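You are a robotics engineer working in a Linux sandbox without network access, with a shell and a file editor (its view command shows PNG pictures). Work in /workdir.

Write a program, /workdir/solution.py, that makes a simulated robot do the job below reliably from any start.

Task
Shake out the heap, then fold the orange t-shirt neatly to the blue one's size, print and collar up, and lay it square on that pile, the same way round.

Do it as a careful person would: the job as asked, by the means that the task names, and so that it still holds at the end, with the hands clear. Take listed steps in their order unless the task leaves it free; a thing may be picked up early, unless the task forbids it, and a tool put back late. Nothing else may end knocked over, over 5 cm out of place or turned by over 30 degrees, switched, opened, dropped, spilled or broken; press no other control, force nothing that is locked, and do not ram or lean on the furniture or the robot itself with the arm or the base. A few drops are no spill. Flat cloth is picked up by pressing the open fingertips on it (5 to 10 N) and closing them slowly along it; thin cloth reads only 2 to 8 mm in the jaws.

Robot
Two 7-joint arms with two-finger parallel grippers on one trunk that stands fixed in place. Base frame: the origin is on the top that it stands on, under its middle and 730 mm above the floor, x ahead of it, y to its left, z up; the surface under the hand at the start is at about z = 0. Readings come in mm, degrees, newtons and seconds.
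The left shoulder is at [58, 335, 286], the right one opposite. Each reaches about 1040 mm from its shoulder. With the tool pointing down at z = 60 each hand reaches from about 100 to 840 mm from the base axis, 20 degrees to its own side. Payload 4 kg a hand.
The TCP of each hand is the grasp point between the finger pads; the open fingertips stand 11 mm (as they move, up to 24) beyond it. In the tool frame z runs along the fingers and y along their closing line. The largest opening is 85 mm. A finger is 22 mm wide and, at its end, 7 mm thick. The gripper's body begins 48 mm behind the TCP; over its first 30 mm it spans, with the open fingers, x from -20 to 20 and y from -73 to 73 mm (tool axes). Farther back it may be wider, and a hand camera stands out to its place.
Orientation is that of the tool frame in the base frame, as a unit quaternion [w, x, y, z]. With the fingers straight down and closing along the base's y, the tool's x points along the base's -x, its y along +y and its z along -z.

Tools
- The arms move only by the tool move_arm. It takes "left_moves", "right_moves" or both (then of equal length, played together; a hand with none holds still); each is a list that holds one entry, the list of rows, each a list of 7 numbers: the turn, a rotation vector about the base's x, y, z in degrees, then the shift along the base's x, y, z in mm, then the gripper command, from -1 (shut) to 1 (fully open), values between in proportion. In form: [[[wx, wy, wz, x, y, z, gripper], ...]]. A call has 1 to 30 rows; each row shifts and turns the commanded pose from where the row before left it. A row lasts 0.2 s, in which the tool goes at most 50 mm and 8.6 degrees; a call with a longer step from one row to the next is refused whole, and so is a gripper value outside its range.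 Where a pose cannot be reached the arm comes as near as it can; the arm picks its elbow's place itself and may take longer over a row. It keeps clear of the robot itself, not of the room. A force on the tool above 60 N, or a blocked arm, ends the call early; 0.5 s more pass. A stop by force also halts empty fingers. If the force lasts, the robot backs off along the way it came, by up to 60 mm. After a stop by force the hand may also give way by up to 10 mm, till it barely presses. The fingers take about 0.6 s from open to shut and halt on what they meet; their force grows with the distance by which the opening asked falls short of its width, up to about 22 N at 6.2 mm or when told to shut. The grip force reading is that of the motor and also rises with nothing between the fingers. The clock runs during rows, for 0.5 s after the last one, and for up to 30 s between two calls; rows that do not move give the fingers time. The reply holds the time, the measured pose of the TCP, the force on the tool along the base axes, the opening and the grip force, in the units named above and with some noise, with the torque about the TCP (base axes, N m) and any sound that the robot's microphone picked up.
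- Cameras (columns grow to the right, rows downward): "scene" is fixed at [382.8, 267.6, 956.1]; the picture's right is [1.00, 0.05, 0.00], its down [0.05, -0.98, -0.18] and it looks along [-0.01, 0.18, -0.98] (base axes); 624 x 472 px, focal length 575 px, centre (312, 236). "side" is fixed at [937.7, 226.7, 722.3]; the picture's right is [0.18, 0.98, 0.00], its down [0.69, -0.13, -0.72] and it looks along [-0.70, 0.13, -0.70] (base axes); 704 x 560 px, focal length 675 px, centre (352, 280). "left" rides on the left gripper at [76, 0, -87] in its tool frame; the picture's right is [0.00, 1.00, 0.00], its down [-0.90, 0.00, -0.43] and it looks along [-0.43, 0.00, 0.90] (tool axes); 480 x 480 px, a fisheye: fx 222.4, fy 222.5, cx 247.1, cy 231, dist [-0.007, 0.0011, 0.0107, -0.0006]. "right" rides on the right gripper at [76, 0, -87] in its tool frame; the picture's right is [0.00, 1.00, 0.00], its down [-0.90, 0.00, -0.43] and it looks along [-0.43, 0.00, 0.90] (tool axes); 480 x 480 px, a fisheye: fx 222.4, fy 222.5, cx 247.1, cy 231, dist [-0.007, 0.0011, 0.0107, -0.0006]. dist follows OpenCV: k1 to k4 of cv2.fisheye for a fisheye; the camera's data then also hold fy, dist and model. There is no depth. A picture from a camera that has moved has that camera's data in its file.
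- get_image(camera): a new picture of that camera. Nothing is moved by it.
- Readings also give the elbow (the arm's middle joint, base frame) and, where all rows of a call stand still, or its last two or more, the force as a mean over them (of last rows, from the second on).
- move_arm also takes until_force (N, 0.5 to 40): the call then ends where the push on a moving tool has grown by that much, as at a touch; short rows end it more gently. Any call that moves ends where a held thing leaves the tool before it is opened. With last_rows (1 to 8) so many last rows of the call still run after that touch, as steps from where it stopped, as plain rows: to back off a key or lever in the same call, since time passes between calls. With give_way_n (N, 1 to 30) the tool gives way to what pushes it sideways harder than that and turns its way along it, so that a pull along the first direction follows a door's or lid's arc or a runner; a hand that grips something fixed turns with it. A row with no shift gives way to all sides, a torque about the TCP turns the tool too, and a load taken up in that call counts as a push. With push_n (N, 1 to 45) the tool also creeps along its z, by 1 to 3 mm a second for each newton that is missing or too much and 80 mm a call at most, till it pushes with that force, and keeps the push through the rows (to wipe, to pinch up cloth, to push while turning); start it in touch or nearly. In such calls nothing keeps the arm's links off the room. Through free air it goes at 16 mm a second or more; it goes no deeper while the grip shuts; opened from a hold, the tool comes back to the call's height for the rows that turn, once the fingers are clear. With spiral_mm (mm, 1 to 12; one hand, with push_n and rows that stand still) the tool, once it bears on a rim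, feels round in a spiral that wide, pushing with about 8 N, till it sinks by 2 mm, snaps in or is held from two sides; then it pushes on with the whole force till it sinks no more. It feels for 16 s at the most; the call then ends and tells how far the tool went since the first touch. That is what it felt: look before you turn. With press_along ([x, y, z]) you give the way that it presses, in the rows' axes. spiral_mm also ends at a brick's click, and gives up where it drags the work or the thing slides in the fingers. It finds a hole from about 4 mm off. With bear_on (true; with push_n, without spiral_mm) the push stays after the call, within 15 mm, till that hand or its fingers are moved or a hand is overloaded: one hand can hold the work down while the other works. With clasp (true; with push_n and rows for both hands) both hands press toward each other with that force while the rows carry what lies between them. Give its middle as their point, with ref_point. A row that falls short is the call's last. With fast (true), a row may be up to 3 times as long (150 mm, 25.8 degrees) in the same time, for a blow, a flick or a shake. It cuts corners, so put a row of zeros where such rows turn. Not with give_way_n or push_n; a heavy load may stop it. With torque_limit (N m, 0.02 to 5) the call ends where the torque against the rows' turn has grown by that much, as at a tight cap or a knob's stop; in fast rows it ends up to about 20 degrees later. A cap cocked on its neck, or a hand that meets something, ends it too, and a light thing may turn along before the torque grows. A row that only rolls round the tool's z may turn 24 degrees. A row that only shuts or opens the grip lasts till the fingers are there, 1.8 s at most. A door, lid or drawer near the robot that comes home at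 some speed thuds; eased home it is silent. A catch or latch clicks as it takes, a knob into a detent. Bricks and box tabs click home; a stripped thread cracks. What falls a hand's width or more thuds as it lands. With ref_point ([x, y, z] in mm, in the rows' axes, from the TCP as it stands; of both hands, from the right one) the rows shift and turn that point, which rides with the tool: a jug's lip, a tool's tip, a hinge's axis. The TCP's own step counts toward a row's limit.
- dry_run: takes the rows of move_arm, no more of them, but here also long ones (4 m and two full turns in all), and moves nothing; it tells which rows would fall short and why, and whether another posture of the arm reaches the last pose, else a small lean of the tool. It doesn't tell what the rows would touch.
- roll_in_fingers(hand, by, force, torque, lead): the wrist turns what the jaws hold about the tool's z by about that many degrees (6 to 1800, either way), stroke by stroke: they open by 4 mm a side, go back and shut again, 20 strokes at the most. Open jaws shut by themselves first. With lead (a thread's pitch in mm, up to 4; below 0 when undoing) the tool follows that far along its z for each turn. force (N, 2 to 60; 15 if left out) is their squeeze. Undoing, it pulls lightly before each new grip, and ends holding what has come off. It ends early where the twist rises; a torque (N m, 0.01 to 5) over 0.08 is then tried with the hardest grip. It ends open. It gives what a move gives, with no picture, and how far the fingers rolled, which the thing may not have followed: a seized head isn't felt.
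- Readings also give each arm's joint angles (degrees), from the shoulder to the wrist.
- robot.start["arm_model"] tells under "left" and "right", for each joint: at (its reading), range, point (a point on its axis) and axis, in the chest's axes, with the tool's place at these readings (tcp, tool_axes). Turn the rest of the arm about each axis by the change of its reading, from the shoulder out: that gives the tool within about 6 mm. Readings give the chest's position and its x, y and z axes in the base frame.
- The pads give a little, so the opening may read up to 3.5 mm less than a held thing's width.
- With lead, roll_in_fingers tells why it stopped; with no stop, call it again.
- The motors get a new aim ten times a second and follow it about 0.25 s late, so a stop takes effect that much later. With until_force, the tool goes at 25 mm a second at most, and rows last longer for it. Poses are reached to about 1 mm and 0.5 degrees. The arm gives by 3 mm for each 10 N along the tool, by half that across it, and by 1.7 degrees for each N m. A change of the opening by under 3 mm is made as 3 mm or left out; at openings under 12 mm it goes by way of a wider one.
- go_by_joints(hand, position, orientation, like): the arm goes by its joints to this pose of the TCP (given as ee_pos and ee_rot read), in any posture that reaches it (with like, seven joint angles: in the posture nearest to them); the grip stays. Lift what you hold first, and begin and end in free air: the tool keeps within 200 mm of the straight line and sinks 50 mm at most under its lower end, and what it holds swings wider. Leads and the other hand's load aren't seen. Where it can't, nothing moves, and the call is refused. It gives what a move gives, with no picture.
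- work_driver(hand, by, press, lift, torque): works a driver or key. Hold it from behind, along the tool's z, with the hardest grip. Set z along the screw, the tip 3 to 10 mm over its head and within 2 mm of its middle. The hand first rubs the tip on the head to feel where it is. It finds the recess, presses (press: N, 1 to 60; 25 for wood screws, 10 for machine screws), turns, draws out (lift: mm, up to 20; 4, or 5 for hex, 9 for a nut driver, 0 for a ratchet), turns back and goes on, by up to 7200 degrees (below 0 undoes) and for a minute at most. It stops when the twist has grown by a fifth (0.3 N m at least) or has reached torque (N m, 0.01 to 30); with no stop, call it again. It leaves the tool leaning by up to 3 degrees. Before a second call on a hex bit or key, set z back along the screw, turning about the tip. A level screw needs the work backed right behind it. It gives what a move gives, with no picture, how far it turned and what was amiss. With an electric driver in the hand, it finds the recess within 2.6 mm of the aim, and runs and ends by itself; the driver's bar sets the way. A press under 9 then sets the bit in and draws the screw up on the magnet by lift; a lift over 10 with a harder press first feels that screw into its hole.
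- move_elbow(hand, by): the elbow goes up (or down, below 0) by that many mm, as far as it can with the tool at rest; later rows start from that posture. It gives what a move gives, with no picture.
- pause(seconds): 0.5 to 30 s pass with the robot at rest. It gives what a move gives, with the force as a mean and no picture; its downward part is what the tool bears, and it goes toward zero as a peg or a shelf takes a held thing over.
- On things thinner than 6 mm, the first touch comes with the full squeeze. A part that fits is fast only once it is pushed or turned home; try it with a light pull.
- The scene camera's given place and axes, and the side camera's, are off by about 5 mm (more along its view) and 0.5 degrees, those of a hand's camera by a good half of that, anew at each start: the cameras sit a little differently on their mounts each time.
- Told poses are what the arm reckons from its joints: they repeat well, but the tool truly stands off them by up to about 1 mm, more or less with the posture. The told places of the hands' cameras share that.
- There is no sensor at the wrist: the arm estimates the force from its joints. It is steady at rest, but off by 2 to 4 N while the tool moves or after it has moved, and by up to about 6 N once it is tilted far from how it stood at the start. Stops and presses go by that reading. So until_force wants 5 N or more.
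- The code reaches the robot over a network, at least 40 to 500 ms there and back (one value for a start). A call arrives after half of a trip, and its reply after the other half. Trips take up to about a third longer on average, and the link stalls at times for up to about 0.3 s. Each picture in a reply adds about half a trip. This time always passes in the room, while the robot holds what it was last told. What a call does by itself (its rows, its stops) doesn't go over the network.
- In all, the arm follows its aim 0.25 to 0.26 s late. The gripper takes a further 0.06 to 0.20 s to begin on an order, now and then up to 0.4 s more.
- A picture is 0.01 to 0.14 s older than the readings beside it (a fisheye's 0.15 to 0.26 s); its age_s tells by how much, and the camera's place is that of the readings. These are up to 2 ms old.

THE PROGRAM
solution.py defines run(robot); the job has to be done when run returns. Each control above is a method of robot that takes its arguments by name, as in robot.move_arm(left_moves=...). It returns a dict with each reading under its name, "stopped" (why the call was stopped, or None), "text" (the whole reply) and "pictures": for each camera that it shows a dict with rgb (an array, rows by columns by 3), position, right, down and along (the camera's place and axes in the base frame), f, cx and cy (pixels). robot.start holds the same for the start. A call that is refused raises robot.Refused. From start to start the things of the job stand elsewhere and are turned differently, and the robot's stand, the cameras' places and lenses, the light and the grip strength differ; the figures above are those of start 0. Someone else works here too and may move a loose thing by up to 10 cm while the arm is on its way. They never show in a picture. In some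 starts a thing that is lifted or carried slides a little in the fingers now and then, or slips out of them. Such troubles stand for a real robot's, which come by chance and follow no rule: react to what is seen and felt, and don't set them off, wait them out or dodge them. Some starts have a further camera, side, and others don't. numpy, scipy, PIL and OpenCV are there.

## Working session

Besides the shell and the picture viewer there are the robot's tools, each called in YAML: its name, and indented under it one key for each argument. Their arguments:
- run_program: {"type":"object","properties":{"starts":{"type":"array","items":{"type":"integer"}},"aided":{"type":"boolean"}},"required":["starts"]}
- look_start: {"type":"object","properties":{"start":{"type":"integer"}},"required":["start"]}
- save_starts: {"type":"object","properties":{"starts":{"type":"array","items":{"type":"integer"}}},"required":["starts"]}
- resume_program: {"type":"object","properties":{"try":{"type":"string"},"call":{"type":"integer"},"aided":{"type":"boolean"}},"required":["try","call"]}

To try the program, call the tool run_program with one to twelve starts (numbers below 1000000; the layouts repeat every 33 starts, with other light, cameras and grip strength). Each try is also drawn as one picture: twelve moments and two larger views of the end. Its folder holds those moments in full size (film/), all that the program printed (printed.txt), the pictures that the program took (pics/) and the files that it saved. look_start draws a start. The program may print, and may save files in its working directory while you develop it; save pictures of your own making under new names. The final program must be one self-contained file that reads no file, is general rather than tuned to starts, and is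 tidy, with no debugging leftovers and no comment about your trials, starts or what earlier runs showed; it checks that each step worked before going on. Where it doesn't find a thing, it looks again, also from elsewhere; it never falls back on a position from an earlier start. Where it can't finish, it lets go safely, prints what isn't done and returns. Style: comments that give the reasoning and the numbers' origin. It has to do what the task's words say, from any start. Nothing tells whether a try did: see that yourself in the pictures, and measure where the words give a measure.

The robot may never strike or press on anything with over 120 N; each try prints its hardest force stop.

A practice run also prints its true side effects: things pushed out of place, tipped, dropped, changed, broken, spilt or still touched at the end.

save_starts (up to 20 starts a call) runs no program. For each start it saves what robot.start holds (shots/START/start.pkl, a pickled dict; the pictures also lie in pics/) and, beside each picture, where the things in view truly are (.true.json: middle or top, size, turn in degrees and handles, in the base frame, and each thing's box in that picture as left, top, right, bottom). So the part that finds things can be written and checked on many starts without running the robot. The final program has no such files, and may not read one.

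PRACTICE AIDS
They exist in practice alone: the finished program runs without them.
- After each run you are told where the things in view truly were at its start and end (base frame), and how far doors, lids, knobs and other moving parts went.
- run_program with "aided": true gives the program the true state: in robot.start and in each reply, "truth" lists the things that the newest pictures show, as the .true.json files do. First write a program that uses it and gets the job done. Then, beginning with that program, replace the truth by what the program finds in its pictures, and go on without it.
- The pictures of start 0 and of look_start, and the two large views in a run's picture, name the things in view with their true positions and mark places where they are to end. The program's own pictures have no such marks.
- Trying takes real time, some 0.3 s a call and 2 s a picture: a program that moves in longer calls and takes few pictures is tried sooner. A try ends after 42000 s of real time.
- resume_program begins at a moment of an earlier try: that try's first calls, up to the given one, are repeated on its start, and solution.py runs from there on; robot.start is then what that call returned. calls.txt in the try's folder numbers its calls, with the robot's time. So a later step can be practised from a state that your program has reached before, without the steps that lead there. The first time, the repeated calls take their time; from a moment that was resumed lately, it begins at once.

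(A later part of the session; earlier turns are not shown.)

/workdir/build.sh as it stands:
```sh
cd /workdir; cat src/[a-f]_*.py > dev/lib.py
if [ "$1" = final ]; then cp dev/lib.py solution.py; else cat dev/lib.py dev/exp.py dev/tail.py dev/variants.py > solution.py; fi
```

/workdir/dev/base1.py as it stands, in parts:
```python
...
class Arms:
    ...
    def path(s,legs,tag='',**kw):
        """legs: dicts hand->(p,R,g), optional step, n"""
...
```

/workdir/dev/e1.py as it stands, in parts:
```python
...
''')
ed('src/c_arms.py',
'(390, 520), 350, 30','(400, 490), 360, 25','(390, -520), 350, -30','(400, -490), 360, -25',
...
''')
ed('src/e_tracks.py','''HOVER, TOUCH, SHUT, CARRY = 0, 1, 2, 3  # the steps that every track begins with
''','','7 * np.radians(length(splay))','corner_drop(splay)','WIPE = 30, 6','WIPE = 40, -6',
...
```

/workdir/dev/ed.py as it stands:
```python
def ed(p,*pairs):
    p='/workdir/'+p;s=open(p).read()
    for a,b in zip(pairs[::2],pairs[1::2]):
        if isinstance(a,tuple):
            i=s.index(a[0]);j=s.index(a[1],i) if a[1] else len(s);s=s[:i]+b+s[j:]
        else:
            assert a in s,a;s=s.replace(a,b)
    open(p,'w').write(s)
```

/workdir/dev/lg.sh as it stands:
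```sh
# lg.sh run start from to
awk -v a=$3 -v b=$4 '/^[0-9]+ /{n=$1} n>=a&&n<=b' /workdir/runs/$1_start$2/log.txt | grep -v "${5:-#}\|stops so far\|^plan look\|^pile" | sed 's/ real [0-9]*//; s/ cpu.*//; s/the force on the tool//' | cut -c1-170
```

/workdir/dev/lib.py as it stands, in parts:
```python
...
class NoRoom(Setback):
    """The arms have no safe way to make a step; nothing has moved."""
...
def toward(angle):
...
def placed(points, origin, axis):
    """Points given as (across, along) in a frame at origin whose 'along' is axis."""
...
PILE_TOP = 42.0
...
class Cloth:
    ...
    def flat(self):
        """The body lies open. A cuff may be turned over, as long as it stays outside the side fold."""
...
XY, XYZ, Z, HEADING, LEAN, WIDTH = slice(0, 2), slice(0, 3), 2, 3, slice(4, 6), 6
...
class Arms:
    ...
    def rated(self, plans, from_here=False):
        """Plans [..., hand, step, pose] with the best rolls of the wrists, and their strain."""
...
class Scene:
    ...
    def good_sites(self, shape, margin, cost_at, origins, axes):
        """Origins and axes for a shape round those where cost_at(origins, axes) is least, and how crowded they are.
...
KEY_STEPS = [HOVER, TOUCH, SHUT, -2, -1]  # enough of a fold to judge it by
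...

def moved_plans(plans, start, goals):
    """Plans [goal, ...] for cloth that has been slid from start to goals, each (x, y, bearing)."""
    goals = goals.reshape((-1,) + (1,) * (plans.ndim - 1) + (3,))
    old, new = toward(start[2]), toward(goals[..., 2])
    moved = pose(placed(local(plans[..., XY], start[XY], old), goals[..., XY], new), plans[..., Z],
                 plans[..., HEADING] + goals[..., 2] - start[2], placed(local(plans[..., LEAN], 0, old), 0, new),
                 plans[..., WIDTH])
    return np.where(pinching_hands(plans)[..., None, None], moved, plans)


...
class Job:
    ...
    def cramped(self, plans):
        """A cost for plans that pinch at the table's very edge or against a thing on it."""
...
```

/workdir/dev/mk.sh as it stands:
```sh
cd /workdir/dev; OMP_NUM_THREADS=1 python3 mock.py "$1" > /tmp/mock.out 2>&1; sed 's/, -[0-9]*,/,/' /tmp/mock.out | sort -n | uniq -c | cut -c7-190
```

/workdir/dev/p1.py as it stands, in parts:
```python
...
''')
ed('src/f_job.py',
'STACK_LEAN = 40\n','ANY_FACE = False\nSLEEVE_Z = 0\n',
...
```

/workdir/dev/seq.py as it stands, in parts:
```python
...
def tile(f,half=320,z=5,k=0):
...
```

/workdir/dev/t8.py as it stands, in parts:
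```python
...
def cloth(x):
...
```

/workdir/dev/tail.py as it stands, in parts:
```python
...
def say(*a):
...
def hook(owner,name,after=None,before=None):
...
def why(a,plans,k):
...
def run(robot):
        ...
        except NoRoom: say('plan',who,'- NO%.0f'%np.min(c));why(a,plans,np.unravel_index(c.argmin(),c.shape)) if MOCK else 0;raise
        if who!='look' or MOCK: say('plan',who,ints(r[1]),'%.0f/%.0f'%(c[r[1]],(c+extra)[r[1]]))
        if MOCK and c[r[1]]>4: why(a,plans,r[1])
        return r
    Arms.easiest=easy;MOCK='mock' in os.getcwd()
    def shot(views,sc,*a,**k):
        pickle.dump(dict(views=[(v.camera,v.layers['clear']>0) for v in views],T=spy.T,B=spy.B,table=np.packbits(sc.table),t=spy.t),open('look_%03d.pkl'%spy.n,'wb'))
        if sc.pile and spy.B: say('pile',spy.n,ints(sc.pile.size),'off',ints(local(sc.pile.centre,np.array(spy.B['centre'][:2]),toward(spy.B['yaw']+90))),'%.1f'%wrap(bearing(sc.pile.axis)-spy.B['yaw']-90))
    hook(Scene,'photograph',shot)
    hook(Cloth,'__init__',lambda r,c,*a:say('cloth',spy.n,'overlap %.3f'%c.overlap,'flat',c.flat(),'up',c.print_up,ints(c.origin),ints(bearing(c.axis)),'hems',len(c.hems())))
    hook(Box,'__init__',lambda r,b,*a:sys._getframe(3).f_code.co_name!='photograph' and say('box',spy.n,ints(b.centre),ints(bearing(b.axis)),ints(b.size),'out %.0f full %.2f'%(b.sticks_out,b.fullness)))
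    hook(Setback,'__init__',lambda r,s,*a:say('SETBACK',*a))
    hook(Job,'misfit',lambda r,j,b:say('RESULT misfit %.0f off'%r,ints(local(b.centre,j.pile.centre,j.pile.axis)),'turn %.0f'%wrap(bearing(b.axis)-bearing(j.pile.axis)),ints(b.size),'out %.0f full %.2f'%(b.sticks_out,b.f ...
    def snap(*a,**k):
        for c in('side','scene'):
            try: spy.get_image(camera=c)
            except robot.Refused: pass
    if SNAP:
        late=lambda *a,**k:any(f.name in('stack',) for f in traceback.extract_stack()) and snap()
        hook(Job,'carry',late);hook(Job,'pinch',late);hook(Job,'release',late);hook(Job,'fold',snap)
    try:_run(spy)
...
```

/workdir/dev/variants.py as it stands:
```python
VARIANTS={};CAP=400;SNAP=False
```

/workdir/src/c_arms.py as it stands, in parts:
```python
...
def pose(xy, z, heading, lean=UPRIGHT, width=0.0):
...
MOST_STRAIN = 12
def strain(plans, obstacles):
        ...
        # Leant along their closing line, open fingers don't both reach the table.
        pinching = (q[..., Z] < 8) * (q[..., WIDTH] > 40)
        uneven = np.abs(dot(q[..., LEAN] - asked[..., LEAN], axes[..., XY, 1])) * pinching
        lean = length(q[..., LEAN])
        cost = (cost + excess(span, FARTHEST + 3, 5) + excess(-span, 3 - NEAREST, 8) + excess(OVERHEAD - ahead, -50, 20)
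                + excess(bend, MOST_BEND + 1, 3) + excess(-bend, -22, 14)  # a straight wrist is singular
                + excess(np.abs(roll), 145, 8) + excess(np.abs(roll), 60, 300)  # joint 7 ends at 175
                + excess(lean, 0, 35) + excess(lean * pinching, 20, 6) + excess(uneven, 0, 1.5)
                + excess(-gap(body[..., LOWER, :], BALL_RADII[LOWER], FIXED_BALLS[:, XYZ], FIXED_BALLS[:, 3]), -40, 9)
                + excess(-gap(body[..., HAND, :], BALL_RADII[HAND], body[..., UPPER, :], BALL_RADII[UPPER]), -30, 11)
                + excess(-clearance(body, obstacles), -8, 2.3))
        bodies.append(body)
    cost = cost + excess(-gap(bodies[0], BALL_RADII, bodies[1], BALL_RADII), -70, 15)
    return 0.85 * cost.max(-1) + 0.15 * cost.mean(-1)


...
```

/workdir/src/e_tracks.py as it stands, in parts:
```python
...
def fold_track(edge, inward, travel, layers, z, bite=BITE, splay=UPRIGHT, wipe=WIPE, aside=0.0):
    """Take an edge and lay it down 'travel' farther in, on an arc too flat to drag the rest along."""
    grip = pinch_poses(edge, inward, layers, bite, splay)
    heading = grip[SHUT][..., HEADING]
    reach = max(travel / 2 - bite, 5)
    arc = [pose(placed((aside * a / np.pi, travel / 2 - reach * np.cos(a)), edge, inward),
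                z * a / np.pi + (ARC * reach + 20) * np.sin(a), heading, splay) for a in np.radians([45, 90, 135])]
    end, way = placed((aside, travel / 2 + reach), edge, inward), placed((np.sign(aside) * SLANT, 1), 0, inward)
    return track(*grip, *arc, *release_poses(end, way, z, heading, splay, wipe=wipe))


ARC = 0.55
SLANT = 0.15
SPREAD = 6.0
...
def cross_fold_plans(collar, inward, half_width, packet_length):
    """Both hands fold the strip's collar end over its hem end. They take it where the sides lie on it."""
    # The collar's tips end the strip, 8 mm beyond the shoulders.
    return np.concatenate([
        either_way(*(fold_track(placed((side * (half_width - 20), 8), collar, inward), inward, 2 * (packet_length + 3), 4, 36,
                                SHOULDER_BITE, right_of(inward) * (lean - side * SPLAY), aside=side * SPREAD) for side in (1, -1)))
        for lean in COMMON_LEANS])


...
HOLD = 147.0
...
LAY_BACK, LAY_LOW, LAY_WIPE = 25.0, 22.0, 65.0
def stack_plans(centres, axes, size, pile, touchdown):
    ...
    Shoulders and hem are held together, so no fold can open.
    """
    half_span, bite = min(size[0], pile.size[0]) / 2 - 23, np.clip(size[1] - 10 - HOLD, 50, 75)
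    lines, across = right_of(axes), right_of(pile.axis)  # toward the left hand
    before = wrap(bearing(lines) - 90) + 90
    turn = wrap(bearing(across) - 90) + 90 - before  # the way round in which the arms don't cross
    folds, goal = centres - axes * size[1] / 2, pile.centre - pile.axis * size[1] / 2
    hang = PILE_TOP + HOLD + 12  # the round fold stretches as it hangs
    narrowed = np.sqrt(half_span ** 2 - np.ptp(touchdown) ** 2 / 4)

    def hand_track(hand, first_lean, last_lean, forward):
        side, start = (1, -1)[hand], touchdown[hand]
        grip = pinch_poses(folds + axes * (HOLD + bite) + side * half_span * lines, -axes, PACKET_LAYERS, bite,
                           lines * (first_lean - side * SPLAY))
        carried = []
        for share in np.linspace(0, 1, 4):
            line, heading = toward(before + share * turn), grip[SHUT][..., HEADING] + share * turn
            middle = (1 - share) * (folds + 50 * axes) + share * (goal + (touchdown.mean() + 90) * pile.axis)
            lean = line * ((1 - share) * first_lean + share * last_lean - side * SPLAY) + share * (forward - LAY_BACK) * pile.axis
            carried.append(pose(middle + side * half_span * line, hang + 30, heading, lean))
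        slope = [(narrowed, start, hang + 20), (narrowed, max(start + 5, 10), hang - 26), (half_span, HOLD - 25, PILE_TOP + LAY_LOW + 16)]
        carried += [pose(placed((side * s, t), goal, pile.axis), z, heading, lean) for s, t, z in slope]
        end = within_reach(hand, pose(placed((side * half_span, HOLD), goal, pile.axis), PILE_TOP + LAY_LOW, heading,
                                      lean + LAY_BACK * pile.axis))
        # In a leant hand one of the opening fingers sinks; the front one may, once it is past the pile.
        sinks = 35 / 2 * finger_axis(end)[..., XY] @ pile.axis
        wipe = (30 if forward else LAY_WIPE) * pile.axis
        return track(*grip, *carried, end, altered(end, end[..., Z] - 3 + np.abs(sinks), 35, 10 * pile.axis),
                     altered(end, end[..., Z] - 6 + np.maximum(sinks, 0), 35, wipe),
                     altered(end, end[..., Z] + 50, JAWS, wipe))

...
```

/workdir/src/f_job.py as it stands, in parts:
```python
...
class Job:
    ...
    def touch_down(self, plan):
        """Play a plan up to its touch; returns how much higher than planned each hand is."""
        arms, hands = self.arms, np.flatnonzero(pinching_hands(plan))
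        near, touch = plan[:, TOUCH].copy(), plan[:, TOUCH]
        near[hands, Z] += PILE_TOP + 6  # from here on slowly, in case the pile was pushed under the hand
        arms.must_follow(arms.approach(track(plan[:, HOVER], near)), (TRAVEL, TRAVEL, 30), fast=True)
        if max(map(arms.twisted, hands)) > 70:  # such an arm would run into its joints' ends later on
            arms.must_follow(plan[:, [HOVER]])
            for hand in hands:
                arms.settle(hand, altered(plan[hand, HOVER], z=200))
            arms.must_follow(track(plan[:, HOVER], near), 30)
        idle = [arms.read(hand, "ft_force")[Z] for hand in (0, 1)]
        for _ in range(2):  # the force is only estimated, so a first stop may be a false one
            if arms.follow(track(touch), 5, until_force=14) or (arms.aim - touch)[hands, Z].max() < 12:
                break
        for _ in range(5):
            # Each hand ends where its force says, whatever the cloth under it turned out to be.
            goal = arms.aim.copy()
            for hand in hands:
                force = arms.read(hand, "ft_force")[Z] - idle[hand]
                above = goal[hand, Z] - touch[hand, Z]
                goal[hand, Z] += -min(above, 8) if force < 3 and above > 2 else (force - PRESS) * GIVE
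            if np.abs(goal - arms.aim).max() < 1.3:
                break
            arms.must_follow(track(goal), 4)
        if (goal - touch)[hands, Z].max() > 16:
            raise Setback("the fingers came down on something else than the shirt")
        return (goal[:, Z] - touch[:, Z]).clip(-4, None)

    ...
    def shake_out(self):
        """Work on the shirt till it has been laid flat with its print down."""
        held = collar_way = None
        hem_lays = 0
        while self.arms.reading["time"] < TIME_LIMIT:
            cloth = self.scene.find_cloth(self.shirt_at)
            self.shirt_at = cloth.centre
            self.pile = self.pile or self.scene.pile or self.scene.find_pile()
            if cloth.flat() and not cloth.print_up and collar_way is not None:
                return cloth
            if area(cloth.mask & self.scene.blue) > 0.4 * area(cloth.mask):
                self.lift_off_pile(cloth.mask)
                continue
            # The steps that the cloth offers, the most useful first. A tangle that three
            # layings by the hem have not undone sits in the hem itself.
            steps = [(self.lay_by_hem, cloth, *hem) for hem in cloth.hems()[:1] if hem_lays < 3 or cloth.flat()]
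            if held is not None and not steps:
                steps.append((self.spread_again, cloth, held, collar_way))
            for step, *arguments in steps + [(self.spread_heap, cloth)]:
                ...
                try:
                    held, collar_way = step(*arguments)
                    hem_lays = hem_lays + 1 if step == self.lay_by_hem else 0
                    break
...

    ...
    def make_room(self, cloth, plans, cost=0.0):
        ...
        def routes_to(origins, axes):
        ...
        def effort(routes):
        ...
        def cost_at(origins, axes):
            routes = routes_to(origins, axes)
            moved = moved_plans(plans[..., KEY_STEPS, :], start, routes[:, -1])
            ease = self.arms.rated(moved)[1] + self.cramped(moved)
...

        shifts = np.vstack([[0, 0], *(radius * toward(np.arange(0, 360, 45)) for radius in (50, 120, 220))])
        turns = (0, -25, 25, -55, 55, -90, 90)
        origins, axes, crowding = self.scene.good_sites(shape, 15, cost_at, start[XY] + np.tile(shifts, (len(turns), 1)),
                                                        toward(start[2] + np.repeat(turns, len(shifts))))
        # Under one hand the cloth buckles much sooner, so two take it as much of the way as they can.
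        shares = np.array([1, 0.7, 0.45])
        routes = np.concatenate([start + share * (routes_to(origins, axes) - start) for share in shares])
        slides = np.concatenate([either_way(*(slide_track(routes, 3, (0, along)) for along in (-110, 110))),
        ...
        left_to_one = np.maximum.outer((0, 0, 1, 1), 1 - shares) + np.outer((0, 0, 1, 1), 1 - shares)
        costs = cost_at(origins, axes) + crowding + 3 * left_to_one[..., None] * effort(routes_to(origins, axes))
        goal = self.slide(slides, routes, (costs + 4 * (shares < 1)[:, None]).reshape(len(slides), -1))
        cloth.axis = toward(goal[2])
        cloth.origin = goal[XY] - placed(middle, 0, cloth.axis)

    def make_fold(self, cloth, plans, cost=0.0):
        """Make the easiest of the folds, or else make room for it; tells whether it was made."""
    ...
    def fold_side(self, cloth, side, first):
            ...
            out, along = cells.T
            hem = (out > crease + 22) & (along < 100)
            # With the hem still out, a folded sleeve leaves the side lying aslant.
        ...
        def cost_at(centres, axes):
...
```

View /workdir/dev/m.png

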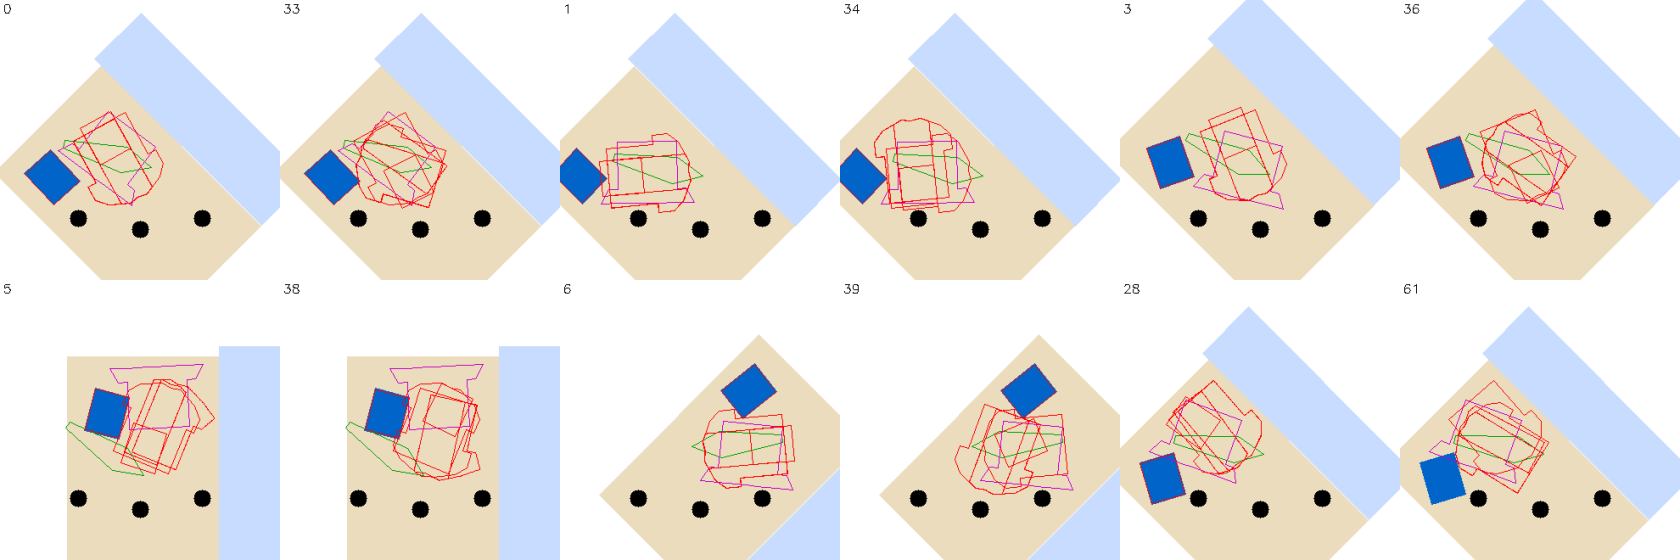

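```bash
cd /workdir; sh dev/lg.sh 011 156 11 57 '#T' | cut -c1-200 | grep -v "settle\|look \|^ *$" | head -90
```

```text
11 pinch.touch_down [13] t 21.5 | [401,490] z384.5 F[0,1,0] w45.2 | [346,-400] z69.8 F[-1,0,-1] w45.2 
    #q [21,12,59,84,-10,90,12] [-18,26,-9,131,15,26,-43]
12 pinch.touch_down [10] t 24.5 | [401,490] z384.5 F[0,1,0] w45.2 | [346,-401] z23.4 F[0,-1,5] w45.6 
    #q [21,12,59,84,-10,90,12] [-14,33,-4,133,18,16,-46]
13 trail_out.pinch [6] t 27.1 | [401,490] z384.5 F[0,1,0] w45.2 | [334,-417] z26.7 F[1,1,5] w2.9 
    #q [21,12,59,84,-10,90,12] [-17,32,-3,135,19,15,-43]
plan trail_plan [0,19] 0/0
14 trail_out.carry [14] t 32.3 | [401,490] z384.5 F[0,1,0] w45.2 | [197,-43] z563.0 F[0,-1,-2] w2.9 
    #q [21,12,59,84,-10,90,12] [-5,-8,-52,64,-11,106,-55]
15 shake.carry [6] t 36.2 | [401,490] z384.5 F[-2,0,0] w45.2 | [196,-43] z563.1 F[0,-1,-1] w2.9 
    #q [21,12,59,84,-10,90,12] [-5,-8,-52,64,-11,106,-55]
16 trail_out.carry [18] t 41.9 | [401,490] z384.5 F[-1,0,-2] w45.2 | [181,-520] z44.2 F[0,1,0] w2.9 
    #q [21,12,59,84,-10,90,12] [-54,28,4,139,-5,21,60]
    #q [76,13,4,74,-1,93,1] [-54,28,4,139,-5,21,60]
cloth 18 overlap 0.378 flat False up False [303,-437] 115 hems 0
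plan spread [0] 0/0
plan spread [0,87] 10/34
19 pinch.touch_down [11] t 51.1 | [129,-61] z70.9 F[0,0,1] w45.2 | [180,-520] z43.8 F[0,1,0] w2.9 
    #q [88,31,10,118,-11,29,-79] [-55,28,4,139,-5,21,60]
20 pinch.touch_down [10] t 53.9 | [129,-61] z23.3 F[0,-1,2] w45.6 | [180,-520] z43.8 F[0,1,0] w2.9 
    #q [86,37,8,120,-13,21,-77] [-55,28,4,139,-5,21,60]
21 pinch.touch_down [1] t 55.0 | [129,-62] z23.1 F[1,0,6] w45.6 | [180,-520] z43.8 F[0,1,0] w2.9 
    #q [86,37,8,119,-13,21,-77] [-55,28,4,139,-5,21,60]
22 lay_out.pinch [6] t 57.1 | [132,-82] z26.0 F[-1,2,5] w3.2 | [180,-520] z43.9 F[0,1,0] w2.9 
    #q [86,38,8,116,-13,24,-78] [-55,28,4,139,-5,21,60]
23 lay_out.carry [11] t 61.2 | [451,68] z439.7 F[0,0,0] w3.2 | [221,-304] z438.8 F[-1,0,-1] w2.9 
    #q [46,23,24,54,-9,104,1] [-54,-26,-28,97,-12,106,-16]
24 lay_out.stretch [9] t 63.8 | [464,89] z439.8 F[-2,-4,0] w3.2 | [205,-328] z438.4 F[1,2,-1] w2.9 stopped in row 8 (right hand):  changed by as much as was asked; the co
    #q [43,24,24,54,-10,105,4] [-52,-26,-22,98,-10,106,-11]
25 lay_out.stretch [1] t 64.8 | [461,85] z439.3 F[-1,-1,2] w3.2 | [208,-323] z439.0 F[0,0,0] w2.9 
    #q [44,23,24,54,-10,104,4] [-52,-26,-23,98,-10,106,-12]
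26 shake.carry [6] t 68.1 | [461,85] z439.6 F[-2,-1,-1] w3.2 | [208,-323] z438.6 F[1,2,0] w2.9 
    #q [44,23,23,54,-9,104,4] [-52,-26,-23,98,-10,106,-12]
27 lay_out.carry [20] t 72.6 | [401,126] z239.1 F[-2,0,0] w3.2 | [158,-288] z246.8 F[1,2,0] w2.9 
    #q [49,16,23,102,-7,63,4] [7,-27,-8,136,-3,71,-53]
    ! right hand out of reach, approached as far as the arm can: row 8 (row 8: the arm would meet the robot's body; short by 11.0 mm and 0.0 degrees)
SETBACK a move ended early (out of reach)
28 finish.let_go [4] t 75.0 | [397,162] z175.4 F[-2,-2,2] w3.2 | [158,-248] z175.2 F[1,2,2] w2.9 
    #q [44,19,23,111,-9,52,10] [21,-2,-17,139,-1,56,-78]
29 finish.let_go [5] t 77.6 | [398,162] z186.9 F[-1,0,0] w44.8 | [157,-249] z186.6 F[-1,1,-1] w45.2 
    #q [44,18,23,110,-8,54,10] [21,-4,-17,137,-1,60,-78]
    #q [66,6,8,83,0,92,1] [62,-28,24,110,-2,85,-8]
    #q [66,6,8,83,-1,92,1] [26,-23,8,110,-13,88,13]
cloth 33 overlap 0.416 flat False up True [45,-176] 26 hems 0
plan trail_out [1,0,1] 8/-21
34 pinch.touch_down [11] t 88.3 | [401,491] z384.1 F[-1,-1,0] w44.8 | [148,-297] z70.5 F[-1,0,1] w45.2 
    #q [19,12,56,84,-9,90,12] [22,34,6,139,-5,43,10]
35 pinch.touch_down [10] t 91.2 | [401,491] z384.1 F[-1,-1,0] w44.8 | [148,-296] z25.6 F[-1,0,10] w45.6 
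    #q [19,12,56,84,-9,90,12] [20,44,5,139,-7,34,12]
36 trail_out.pinch [6] t 93.2 | [401,491] z384.1 F[-1,-1,0] w44.8 | [140,-278] z28.6 F[-1,-3,9] w2.9 
    #q [19,12,56,84,-9,90,12] [24,43,3,139,-9,34,9]
plan trail_plan [0,71] 3/3
37 trail_out.carry [12] t 97.3 | [401,491] z384.2 F[-1,-1,1] w44.8 | [238,-23] z563.8 F[0,0,-1] w2.9 
    #q [19,11,56,84,-9,90,12] [36,1,-24,60,0,105,-46]
38 shake.carry [6] t 101.4 | [402,491] z384.2 F[0,0,0] w44.8 | [239,-23] z564.4 F[0,-1,-3] w2.9 
    #q [19,12,56,84,-9,90,12] [34,1,-26,60,0,104,-46]
39 trail_out.carry [18] t 106.0 | [402,491] z384.3 F[0,0,2] w44.8 | [352,-485] z43.4 F[-2,1,1] w2.9 
    #q [19,12,56,84,-9,90,11] [-24,31,6,128,-8,22,50]
    #q [70,13,8,74,-2,93,2] [-23,31,6,128,-8,21,50]
cloth 41 overlap 0.362 flat False up True [192,-59] -69 hems 0
plan spread [0] 0/0
plan spread [0,42] 9/20
42 pinch.touch_down [13] t 115.6 | [213,-63] z70.2 F[1,0,0] w44.8 | [352,-484] z44.1 F[-2,0,0] w2.9 
    #q [83,34,19,113,-18,33,-92] [-23,31,6,128,-8,21,50]
43 pinch.touch_down [10] t 118.4 | [214,-64] z24.7 F[0,0,8] w45.2 | [352,-484] z44.2 F[-2,0,0] w2.9 
    #q [80,39,15,115,-22,25,-89] [-23,31,6,128,-8,21,50]
44 lay_out.pinch [6] t 120.5 | [226,-78] z28.2 F[-2,2,7] w3.2 | [352,-484] z44.2 F[-2,1,0] w2.9 
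    #q [79,40,16,111,-21,28,-89] [-23,31,6,128,-8,21,50]
45 lay_out.carry [13] t 125.1 | [314,149] z439.3 F[0,-2,-1] w3.2 | [4,-143] z439.2 F[1,0,-2] w2.9 
    #q [65,0,30,83,0,98,-11] [-3,-40,-36,94,-25,117,-89]
46 lay_out.stretch [10] t 127.9 | [341,172] z439.3 F[-2,-1,0] w3.2 | [-22,-167] z439.3 F[1,2,0] w2.9 stopped in row 9 (left hand):  changed by as much as was asked; the c
    #q [61,1,33,82,0,98,-4] [9,-40,-34,95,-24,117,-98]
47 lay_out.stretch [1] t 128.9 | [337,169] z438.9 F[-2,0,1] w3.2 | [-18,-164] z439.3 F[0,1,-1] w2.9 
    #q [62,1,33,82,0,98,-5] [10,-38,-35,95,-23,116,-100]
48 shake.carry [6] t 131.6 | [336,169] z438.9 F[-1,0,-1] w3.2 | [-18,-163] z439.3 F[1,2,-2] w2.9 
    #q [60,1,30,82,0,98,-5] [10,-38,-35,95,-23,116,-99]
49 lay_out.carry [24] t 137.9 | [436,59] z171.3 F[-2,-1,0] w3.2 | [84,-258] z174.4 F[-2,0,0] w2.9 
    #q [54,30,28,96,-16,58,3] [65,6,-5,139,0,63,-121]
    ! right hand out of reach, approached as far as the arm can: row 13 (row 13: the arm would meet the robot's body; short by 6.0 mm and 2.0 degrees)
SETBACK a move ended early (out of reach)
plan trail_plan [0,56] 15/15
50 finish.let_go [29] t 145.5 | [400,490] z384.1 F[-2,-1,0] w45.2 | [352,-486] z43.4 F[-1,1,-1] w2.5 
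    #q [21,12,58,84,-10,90,12] [-17,31,15,128,-20,22,62]
51 finish.let_go [8] t 148.0 | [400,490] z396.2 F[-1,0,-1] w45.2 | [352,-486] z183.2 F[0,0,-2] w44.8 
    #q [21,11,58,82,-10,92,12] [-8,13,24,119,-7,50,49]
    #q [67,44,15,28,-19,94,4] [-5,15,35,69,-8,104,9]
    #q [57,25,16,61,-23,91,11] [19,-17,6,103,2,94,-3]
cloth 57 overlap 0.335 flat False up True [217,-466] 73 hems 0
plan trail_out [1,0,0] 0/-29
```

```bash
cd /workdir; grep -h "^    !" runs/009*/log.txt runs/010*/log.txt runs/011*/log.txt | sed 's/[0-9.]\+/N/g' | cut -c1-150 | sort | uniq -c | sort -rn | head -12; grep -l "meet the robot" runs/009*/log.txt runs/010*/log.txt runs/011*/log.txt; grep -h SETBACK runs/009*/log.txt runs/010*/log.txt runs/011*/log.txt | sort | uniq -c; cat runs/011_start137/printed.txt | head; for s in 137 143; do grep -E "^[0-9]+ " runs/011_start$s/log.txt | awk '{for(i=1;i<=NF;i++)if($i=="t"){t=$(i+1);r=$(i+3)}; k=$2; dt[k]+=t-lt; dr[k]+=r-lr; lt=t;lr=r} END{for(k in dt)printf "%s %.0f %.0f\n",k,dt[k],dr[k]}' | sort -k3 -rn | head -12; done
```

```text
     17     ! left hand out of reach, approached as far as the arm can: row N (row N: joint N, N at its end (N is at the shoulder); short by N mm and N degree
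     13     ! right hand out of reach, approached as far as the arm can: row N (row N: joint N at its end (N is at the shoulder); short by N mm and N degrees)
      8     ! refused it found no way there; nothing moved
      4     ! left hand out of reach, approached as far as the arm can: row N (row N: joint N at its end (N is at the shoulder); short by N mm and N degrees)
      2     ! right hand out of reach, approached as far as the arm can: row N (row N: the arm would meet the robot's body; short by N mm and N degrees)
      1     ! left hand out of reach, approached as far as the arm can: row N (row N: the arm would meet the other arm; short by N mm and N degrees)
runs/011_start156/log.txt
     10 SETBACK a move ended early (out of reach)
      3 SETBACK something stands in the hands' way
      1 SETBACK the arms have no room for the last fold
     19 SETBACK the arms have no room for the next step
     22 SETBACK the shirt is not folded neatly
     20 SETBACK the shirt no longer lies flat
lay_out.carry 36 1232
pinch.touch_down 97 935
lay_on_pile.carry 9 744
shake.carry 17 575
make_fold.carry 11 496
trail_out.carry 10 386
make_fold.release 9 313
lay_out.pinch 7 280
make_fold.pinch 6 245
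lay_out.release 10 243
slide.touch_down 30 224
finish.stack 10 219
pinch.touch_down 149 1497
lay_out.carry 46 1435
lay_on_pile.carry 14 734
shake.carry 24 676
make_fold.carry 13 511
trail_out.carry 11 415
make_fold.release 13 408
lay_out.pinch 11 393
lay_out.release 15 367
make_fold.pinch 9 297
lay_out.stretch 7 227
finish.stack 11 190
```

```bash
cd /workdir/dev; python3 - <<'E'
from ed import ed
ed('src/c_arms.py','FIXED_BALLS[:, 3]), -40, 9)','FIXED_BALLS[:, 3]), -40, 7.5)')
ed('src/e_tracks.py',
'2 * (packet_length + 3), 4, 36,','2 * (packet_length + 6), 4, 36,',
'z * a / np.pi + (ARC * reach + 20) * np.sin(a)','z * a / np.pi + min(0.55 * reach + 20, ARC) * np.sin(a)',
'ARC = 0.55\n','ARC = 125.0\nSTRETCH = 6.0\nPILE_SLANT = 0.15\n',
"    narrowed = np.sqrt(half_span ** 2 - np.ptp(touchdown) ** 2 / 4)\n","    taut = half_span + STRETCH\n    narrowed = np.sqrt(taut ** 2 - np.ptp(touchdown) ** 2 / 4)\n",
'pose(middle + side * half_span * line, hang + 30','pose(middle + side * (half_span + share * STRETCH) * line, hang + 30',
'(half_span, HOLD - 25, PILE_TOP','(taut, HOLD - 25, PILE_TOP',
'placed((side * half_span, HOLD), goal','placed((side * taut, HOLD), goal',
'wipe = (30 if forward else LAY_WIPE) * pile.axis','wipe = (30 if forward else LAY_WIPE) * placed((side * PILE_SLANT, 1), 0, pile.axis)',
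)
ed('src/f_job.py',
'hem = (out > crease + 22) & (along < 100)','hem = (out > crease + 12) & (along < 100)',
'turns = (0, -25, 25, -55, 55, -90, 90)','turns = (0, -25, 25, -55, 55, -90, 90, -130, 130, -170, 170)',
'''        # Under one hand the cloth buckles much sooner, so two take it as much of the way as they can.
        shares = np.array([1, 0.7, 0.45])
''','''        costs = cost_at(origins, axes) + crowding
        if costs.min() > 4 * MOST_STRAIN:
            raise NoRoom("the table has no place for the next step")
        # Under one hand the cloth buckles much sooner, so two take it as much of the way as they can.
        shares = np.array([1, 0.7, 0.4])
''',
'costs = cost_at(origins, axes) + crowding + 3 * left_to_one','costs = costs + 3 * left_to_one',
'if hem_lays < 3 or cloth.flat()]','if hem_lays < 3 or cloth.flat() and hem_lays < 6]',
'hem_lays = hem_lays + 1 if step == self.lay_by_hem else 0','hem_lays = hem_lays + (0.5 if collar_way is None else 1) if step == self.lay_by_hem else 0',
)
E
cd ..; sh build.sh; time sh dev/mk.sh "[61,37,45,46,60,24,57,41,48,52]"; grep -E "^(plan (make_room|fold |lay_by)|box|cloth .* flat True)" /tmp/mock/000_start61/log.txt | cut -c1-110
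```

```text
1 Starting over: the arms have no room for the last fold.
1 Starting over: the table has no place for the next step.
1 24 (-45, 465, 810) t174 cpu94 sprea:12/33 lay_b:10/185 make_:0/26 make_:0/36 make_:0/9 make_:0/6 make_:0/7 make_:0/6 FAIL
1 37 (45, 365, 803) t278 cpu140 lay_b:2/46 make_:11/54 make_:11/40 lay_b:2/30 make_:2/4 make_:5/52 make_:10/34 make_:1/8 stack-:NO128 slide:0/11 stack[0,2]:6/3 OK
1 41 (-45, 315, 861) t187 cpu59 lay_b:2/8 stack[0,13]:6/6 OK
1 45 (45, 365, 762) t265 cpu126 lay_b:2/45 make_:8/53 make_:0/19 lay_b:8/38 make_:1/3 make_:3/53 make_:0/44 stack-:NO271 slide:0/11 stack[0,6]:5/1 OK
1 46 (45, 365, 759) t231 cpu96 lay_b:8/40 make_:4/10 lay_b:2/22 fold_:2/7 make_:1/60 stack-:NO124 slide:0/12 stack[2,6]:6/6 OK
1 48 (-45, 365, 756) t214 cpu82 lay_b:3/25 lay_b:6/38 make_:2/9 stack-:NO313 slide:2/21 stack[0,2]:3/-0 OK
1 52 (-45, 315, 913) t199 cpu70 lay_b:1/12 make_:1/7 stack[0,13]:7/7 OK
1 57 (-45, 465, 810) t124 cpu33 sprea:12/33 lay_b:10/185 sprea:10/36 FAIL
1 60 (45, 465, 854) t212 cpu90 lay_b:5/19 lay_b:3/21 make_:3/6 stack[3,2]:12/13 slide:0/10 stack[5,6]:5/9 OK
1 61 (45, 365, 753) t253 cpu116 lay_b:4/47 make_:7/52 make_:6/49 lay_b:8/43 make_:1/2 make_:1/7 stack-:NO269 slide:0/31 stack[0,17]:10/10 OK
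plan lay_by_hem [1,3] 4/47
cloth 37 overlap 0.944 flat True up True [582,367] -139 hems 1
plan make_room [0,197] 7/52
cloth 43 overlap 0.994 flat True up True [625,145] 153 hems 1
plan make_room [1,0] 6/49
cloth 49 overlap 0.992 flat True up True [194,61] 34 hems 1
plan lay_by_hem [1,26] 8/43
cloth 59 overlap 0.955 flat True up False [574,327] -147 hems 1
plan make_room [0,31] 1/2
box 81 [364,221] -144 [186,428] out 1 full 0.99
plan make_room [0,35] 1/7
box 87 [352,200] -129 [186,429] out 1 full 0.99
plan fold [3] 4/4
box 95 [446,318] 51 [184,220] out 1 full 0.99
box 104 [377,137] -164 [183,220] out 1 full 0.99
box 116 [162,518] -164 [187,224] out 1 full 1.00
real	7m48.960s
user	14m43.882s
sys	0m8.715s
```

```bash
cd /workdir/dev; python3 - <<'E'
from ed import ed
ed('src/f_job.py',
('        turns = (0, -25','        # Under one hand the cloth'),'''        for turns, fair in (((0, -25, 25, -55, 55, -90, 90), 22), ((0, -100, 100, -135, 135, -170, 170), 50)):
            origins, axes, crowding = self.scene.good_sites(shape, 15, cost_at, start[XY] + np.tile(shifts, (len(turns), 1)),
                                                            toward(start[2] + np.repeat(turns, len(shifts))))
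            costs = cost_at(origins, axes) + crowding
            if costs.min() < fair:
                break
        else:
            raise NoRoom("the table has no place for the next step")
''')
E
python3 - <<'E'
import sys;sys.path.insert(0,'/workdir/dev')
from ed import ed
ed('src/f_job.py',
('        for turns, fair in','        # Under one hand the cloth'),'''        goals = np.empty((0, 5))
        for turns in ((0, -25, 25, -55, 55, -90, 90), (-130, 130, -170, 170)):
            origins, axes, crowding = self.scene.good_sites(shape, 15, cost_at, start[XY] + np.tile(shifts, (len(turns), 1)),
                                                            toward(start[2] + np.repeat(turns, len(shifts))))
            goals = np.vstack([goals, np.c_[origins, axes, cost_at(origins, axes) + crowding]])
            if goals[:, 4].min() < 2 * MOST_STRAIN:
                break
        origins, axes, costs = goals[:, :2], goals[:, 2:4], goals[:, 4]
        if costs.min() > 5 * MOST_STRAIN:
            raise NoRoom("the table has no place for the next step")
''','        for _ in range(5):\n            strip = Box','        for _ in range(7):\n            strip = Box')
E
cd ..; sh build.sh; time sh dev/mk.sh "[61,37,45,46,24,57]"; for n in 61 37 45; do grep -E "^(plan (make_room|fold |lay_by)|box|cloth .* flat True)" /tmp/mock/000_start$n/log.txt | cut -c1-110; done
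```

```text
3 Starting over: the arms have no room for the last fold.
1 24 (-45, 465, 810) t194 cpu73 sprea:12/33 lay_b:10/185 make_:0/26 make_:0/36 make_:0/9 make_:0/6 make_:0/7 make_:0/6 make_:0/6 make_:0/6 FAIL
1 37 (45, 365, 803) t238 cpu107 lay_b:2/46 make_:1/4 lay_b:3/28 make_:1/28 make_:1/20 stack-:NO60 slide:0/15 stack[0,2]:6/3 OK
1 45 (45, 365, 762) t238 cpu99 lay_b:2/45 make_:2/24 lay_b:7/42 make_:1/2 make_:1/7 stack-:NO406 slide:1/12 stack[0,6]:5/1 OK
1 46 (45, 365, 759) t242 cpu78 lay_b:8/40 make_:4/10 lay_b:2/22 fold_:2/7 make_:1/36 make_:12/20 stack-:NO52 slide:0/9 stack[2,6]:6/6 OK
1 57 (-45, 465, 810) t235 cpu78 sprea:12/33 lay_b:10/185 make_:0/81 lay_b:10/139 make_:8/14 make_:0/26 make_:0/15 make_:0/15 make_:0/15 make_:0/15 make_:0/15 make_:0/15 FAIL
1 61 (45, 365, 753) t229 cpu198 lay_b:4/47 make_:1/4 lay_b:2/27 make_:1/3 make_:1/45 make_:0/42 make_:0/41 make_:0/41 make_:0/40 make_:0/41 make_:0/41 FAIL
plan lay_by_hem [1,3] 4/47
cloth 37 overlap 0.944 flat True up True [582,367] -139 hems 1
plan make_room [0,11] 1/4
cloth 43 overlap 0.992 flat True up True [497,277] -147 hems 1
plan lay_by_hem [0,56] 2/27
cloth 53 overlap 0.956 flat True up False [221,39] 58 hems 1
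plan make_room [1,2] 1/3
box 75 [382,206] 61 [181,428] out 2 full 0.99
plan make_room [1,58] 1/45
box 81 [319,228] 31 [181,428] out 1 full 0.99
plan make_room [3,0] 0/42
box 87 [319,228] 31 [181,428] out 2 full 0.99
plan make_room [3,0] 0/41
box 93 [319,228] 31 [181,428] out 1 full 0.99
plan make_room [3,0] 0/41
box 99 [319,228] 31 [181,428] out 2 full 0.99
plan make_room [3,0] 0/40
box 105 [319,228] 31 [181,428] out 1 full 0.99
plan make_room [3,0] 0/41
box 111 [319,229] 31 [181,428] out 1 full 0.99
plan make_room [3,0] 0/41
plan lay_by_hem [1,66] 2/46
cloth 37 overlap 0.939 flat True up True [577,358] -138 hems 1
plan make_room [0,41] 1/4
cloth 43 overlap 0.992 flat True up True [492,288] -146 hems 1
plan lay_by_hem [0,9] 3/28
cloth 53 overlap 0.955 flat True up False [213,39] 58 hems 1
box 69 [326,222] 58 [184,429] out 2 full 0.99
plan make_room [1,183] 1/28
box 75 [354,265] 36 [185,429] out 1 full 0.99
plan make_room [2,1] 1/20
box 81 [403,327] 1 [184,429] out 1 full 0.99
plan fold [4] 6/6
box 89 [254,323] 180 [184,222] out 1 full 0.98
box 98 [347,143] 157 [184,220] out 0 full 0.99
box 110 [257,570] -128 [187,224] out 1 full 0.99
plan lay_by_hem [1,61] 2/45
cloth 37 overlap 0.927 flat True up True [567,377] -136 hems 1
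plan make_room [0,25] 2/24
cloth 43 overlap 0.992 flat True up True [271,357] -33 hems 1
plan lay_by_hem [1,59] 7/42
cloth 53 overlap 0.942 flat True up False [581,396] -139 hems 1
plan make_room [0,11] 1/2
box 75 [404,269] -144 [185,428] out 1 full 0.99
plan make_room [0,11] 1/7
box 81 [385,236] -127 [186,429] out 2 full 0.98
plan fold [3] 5/5
box 89 [474,357] 53 [184,220] out 0 full 0.99
box 98 [327,149] 145 [185,221] out 0 full 0.99
box 110 [214,559] -139 [187,224] out 1 full 0.99
real	5m56.626s
user	10m21.188s
sys	0m6.437s
```

```bash
cd /workdir/dev; python3 - <<'E'
from ed import ed
ed('dev/tail.py',"    hook(Scene,'photograph',shot)\n","""    hook(Scene,'photograph',shot)
    def room(j,cloth,plans,*a):
        c=j.arms.rated(plans)[1];k=np.unravel_index(c.argmin(),c.shape);say('room: strain %.0f cramped %.0f key %.0f'%(c[k],j.cramped(plans)[k],j.arms.rated(plans[...,KEY_STEPS,:])[1].min()));why(j.arms,plans,k)
    hook(Job,'make_room',before=room)
""")
E
cd ..; sh build.sh; time sh dev/mk.sh "[61,24]"; for n in 61 24; do grep -A1 -E "^(room|box)" /tmp/mock/000_start$n/log.txt | grep -E "^(room|box|   why)" | cut -c1-130 | head -18; done
```

```text
2 Starting over: the arms have no room for the last fold.
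1 24 (-45, 465, 810) t194 cpu72 sprea:12/33 lay_b:10/185 make_:0/26 make_:0/36 make_:0/9 make_:0/6 make_:0/7 make_:0/6 make_:0/6 make_:0/6 FAIL
1 61 (45, 365, 753) t229 cpu161 lay_b:4/47 make_:1/4 lay_b:2/27 make_:1/3 make_:1/45 make_:0/42 make_:0/41 make_:0/41 make_:0/40 make_:0/41 make_:0/41 FAIL
room: strain 306 cramped 0 key 306
   why Rlean 61@1.0 Runeven 281@1.0 arms 39@-0.3
room: strain 23 cramped 0 key 24
   why Robst 6@1.0 arms 24@0.0
box 75 [382,206] 61 [181,428] out 2 full 0.99
room: strain 203 cramped 0 key 205
   why Rlean 2@1.0 Runeven 193@1.0 Robst 92@8.0 arms 48@-0.3
box 81 [319,228] 31 [181,428] out 1 full 0.99
room: strain 45 cramped 0 key 13
   why Lfixed 33@8.0 Rlean 18@1.0 Robst 34@0.7 arms 7@5.3
box 87 [319,228] 31 [181,428] out 2 full 0.99
room: strain 58 cramped 0 key 13
   why Lfixed 39@7.3 Rlean 13@1.0 arms 17@5.3
box 93 [319,228] 31 [181,428] out 1 full 0.99
room: strain 58 cramped 0 key 13
   why Lfixed 39@7.3 Rlean 13@1.0 arms 16@5.3
box 99 [319,228] 31 [181,428] out 2 full 0.99
room: strain 58 cramped 0 key 13
room: strain 0 cramped 111 key 0
   why
box 59 [272,-122] 35 [188,429] out 1 full 0.99
room: strain 118 cramped 0 key 100
   why Lfixed 61@8.7 Rfixed 41@6.3 arms 99@2.7
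box 65 [248,-107] 90 [186,428] out 1 full 1.00
room: strain 22 cramped 0 key 8
   why Llean 3@1.0 Lobst 4@7.3 arms 24@5.7
box 71 [228,-114] 95 [187,428] out 1 full 0.99
room: strain 16 cramped 0 key 6
   why Llean 3@1.0 Lobst 4@7.3 arms 17@5.3
box 77 [228,-114] 95 [187,427] out 1 full 0.99
room: strain 17 cramped 0 key 6
   why Llean 3@1.0 Lobst 4@7.3 arms 17@5.3
box 83 [228,-114] 95 [187,428] out 2 full 0.99
room: strain 17 cramped 0 key 6
   why Llean 3@1.0 Lobst 4@7.3 arms 17@5.3
box 89 [227,-114] 95 [187,427] out 1 full 0.99
real	2m42.066s
user	3m49.041s
sys	0m2.368s
```

```bash
cd /workdir/dev; python3 - <<'E'
from ed import ed
ed('src/f_job.py','moved_plans(plans[..., KEY_STEPS, :], start','moved_plans(plans, start',
'if costs.min() > 5 * MOST_STRAIN:','if costs.min() > 6 * MOST_STRAIN or effort(routes_to(origins, axes))[costs.argmin()] < 0.2:')
E
cd ..; sh build.sh; time sh dev/mk.sh "[61,24,57,46,0,33,5,38]"; for n in 61 24; do grep -A1 -E "^(room|box)" /tmp/mock/000_start$n/log.txt | grep -E "^(room|box|   why)" | cut -c1-130 | head -12; done
```

```text
1 0 (45, 465, 760) t186 cpu65 lay_b:6/25 fold_:4/9 make_:1/6 stack-:NO95 slide:0/13 stack[0,0]:3/-1 OK
1 Starting over: the table has no place for the next step.
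1 5 (0, 415, 812) t205 cpu88 lay_b:1/13 make_:1/2 make_:1/2 make_:1/4 stack[0,2]:10/6 slide:0/7 stack[0,5]:3/3 OK
1 24 (-45, 465, 810) t206 cpu93 sprea:12/33 lay_b:10/185 make_:0/26 make_:0/71 make_:0/21 fold[5]:7/7 stack-:NO239 slide:0/34 stack[0,4]:3/-1 OK
1 33 (45, 465, 760) t223 cpu93 lay_b:6/25 lay_b:4/25 make_:1/4 make_:1/7 stack-:NO19 slide:0/9 stack[0,0]:2/-1 OK
1 38 (0, 415, 812) t220 cpu102 lay_b:1/13 lay_b:1/8 make_:1/2 make_:1/6 stack-:NO89 slide:0/12 stack[0,5]:3/3 OK
1 46 (45, 365, 759) t231 cpu96 lay_b:8/40 make_:4/10 lay_b:2/22 fold_:2/7 make_:1/60 stack-:NO124 slide:0/12 stack[2,6]:6/6 OK
1 57 (-45, 465, 810) t183 cpu65 sprea:12/33 lay_b:10/185 make_:0/40 lay_b:NO19 sprea:12/31 make_:2/28 fold_:3/8 FAIL
1 61 (45, 365, 753) t264 cpu133 lay_b:4/47 make_:1/5 lay_b:2/27 make_:1/3 make_:6/53 make_:7/32 make_:1/8 stack-:NO181 slide:0/31 stack[0,17]:12/12 OK
room: strain 306 cramped 0 key 306
   why Rlean 61@1.0 Runeven 281@1.0 arms 39@-0.3
room: strain 23 cramped 0 key 24
   why Robst 6@1.0 arms 24@0.0
box 75 [382,206] 61 [181,428] out 2 full 0.99
room: strain 203 cramped 0 key 205
   why Rlean 2@1.0 Runeven 193@1.0 Robst 92@8.0 arms 48@-0.3
box 81 [373,195] 127 [182,429] out 1 full 0.99
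room: strain 800 cramped 0 key 785
   why Llean 3@1.0 Lobst 473@6.0 Rfixed 4@0.7 Robst 421@8.0 arms 61@0.0
box 87 [365,188] -163 [181,428] out 2 full 0.99
room: strain 101 cramped 0 key 105
room: strain 0 cramped 111 key 0
   why
box 59 [272,-122] 35 [188,429] out 1 full 0.99
room: strain 118 cramped 0 key 100
   why Lfixed 61@8.7 Rfixed 41@6.3 arms 99@2.7
box 65 [266,-130] 88 [187,427] out 1 full 0.99
room: strain 13 cramped 0 key 38
   why Llean 3@1.0 arms 13@5.3
box 71 [242,-175] 97 [187,428] out 1 full 0.99
box 79 [261,-324] -84 [183,221] out 1 full 1.00
box 88 [297,-59] -141 [185,220] out 0 full 0.99
box 100 [474,-269] 169 [187,224] out 1 full 0.99
real	6m59.195s
user	11m53.642s
sys	0m6.856s
```

```bash
cd /workdir/dev; python3 - <<'E'
from ed import ed
ed('src/e_tracks.py','min(0.55 * reach + 20, ARC)','(ARC if layers > 2 else 0.55 * reach + 20)')
open('variants.py','w').write('''LENIENT=True;CAP=11000;SNAP=True
def _v(a,sp,sl,st,ps): return dict(ARC=a,SPREAD=sp,SLANT=sl,STRETCH=st,PILE_SLANT=ps)
VARIANTS={198:_v(125,4,.15,4,.3),199:_v(70,9,.15,9,.15),201:_v(45,4,.3,9,.15),202:_v(70,4,.3,4,.3),203:_v(45,9,.15,4,.15),204:_v(70,9,.3,9,.3),
207:_v(125,9,.15,9,0),213:_v(70,4,.15,4,.15),214:_v(45,4,.15,9,.3),225:_v(70,9,0,9,0),226:_v(45,9,.3,4,.3),220:_v(125,9,.3,9,.15)}
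''')
E
cd ..; sh build.sh; python3 -c "import solution"; cp -r src dev/src_012
```

```text
(no output)
```

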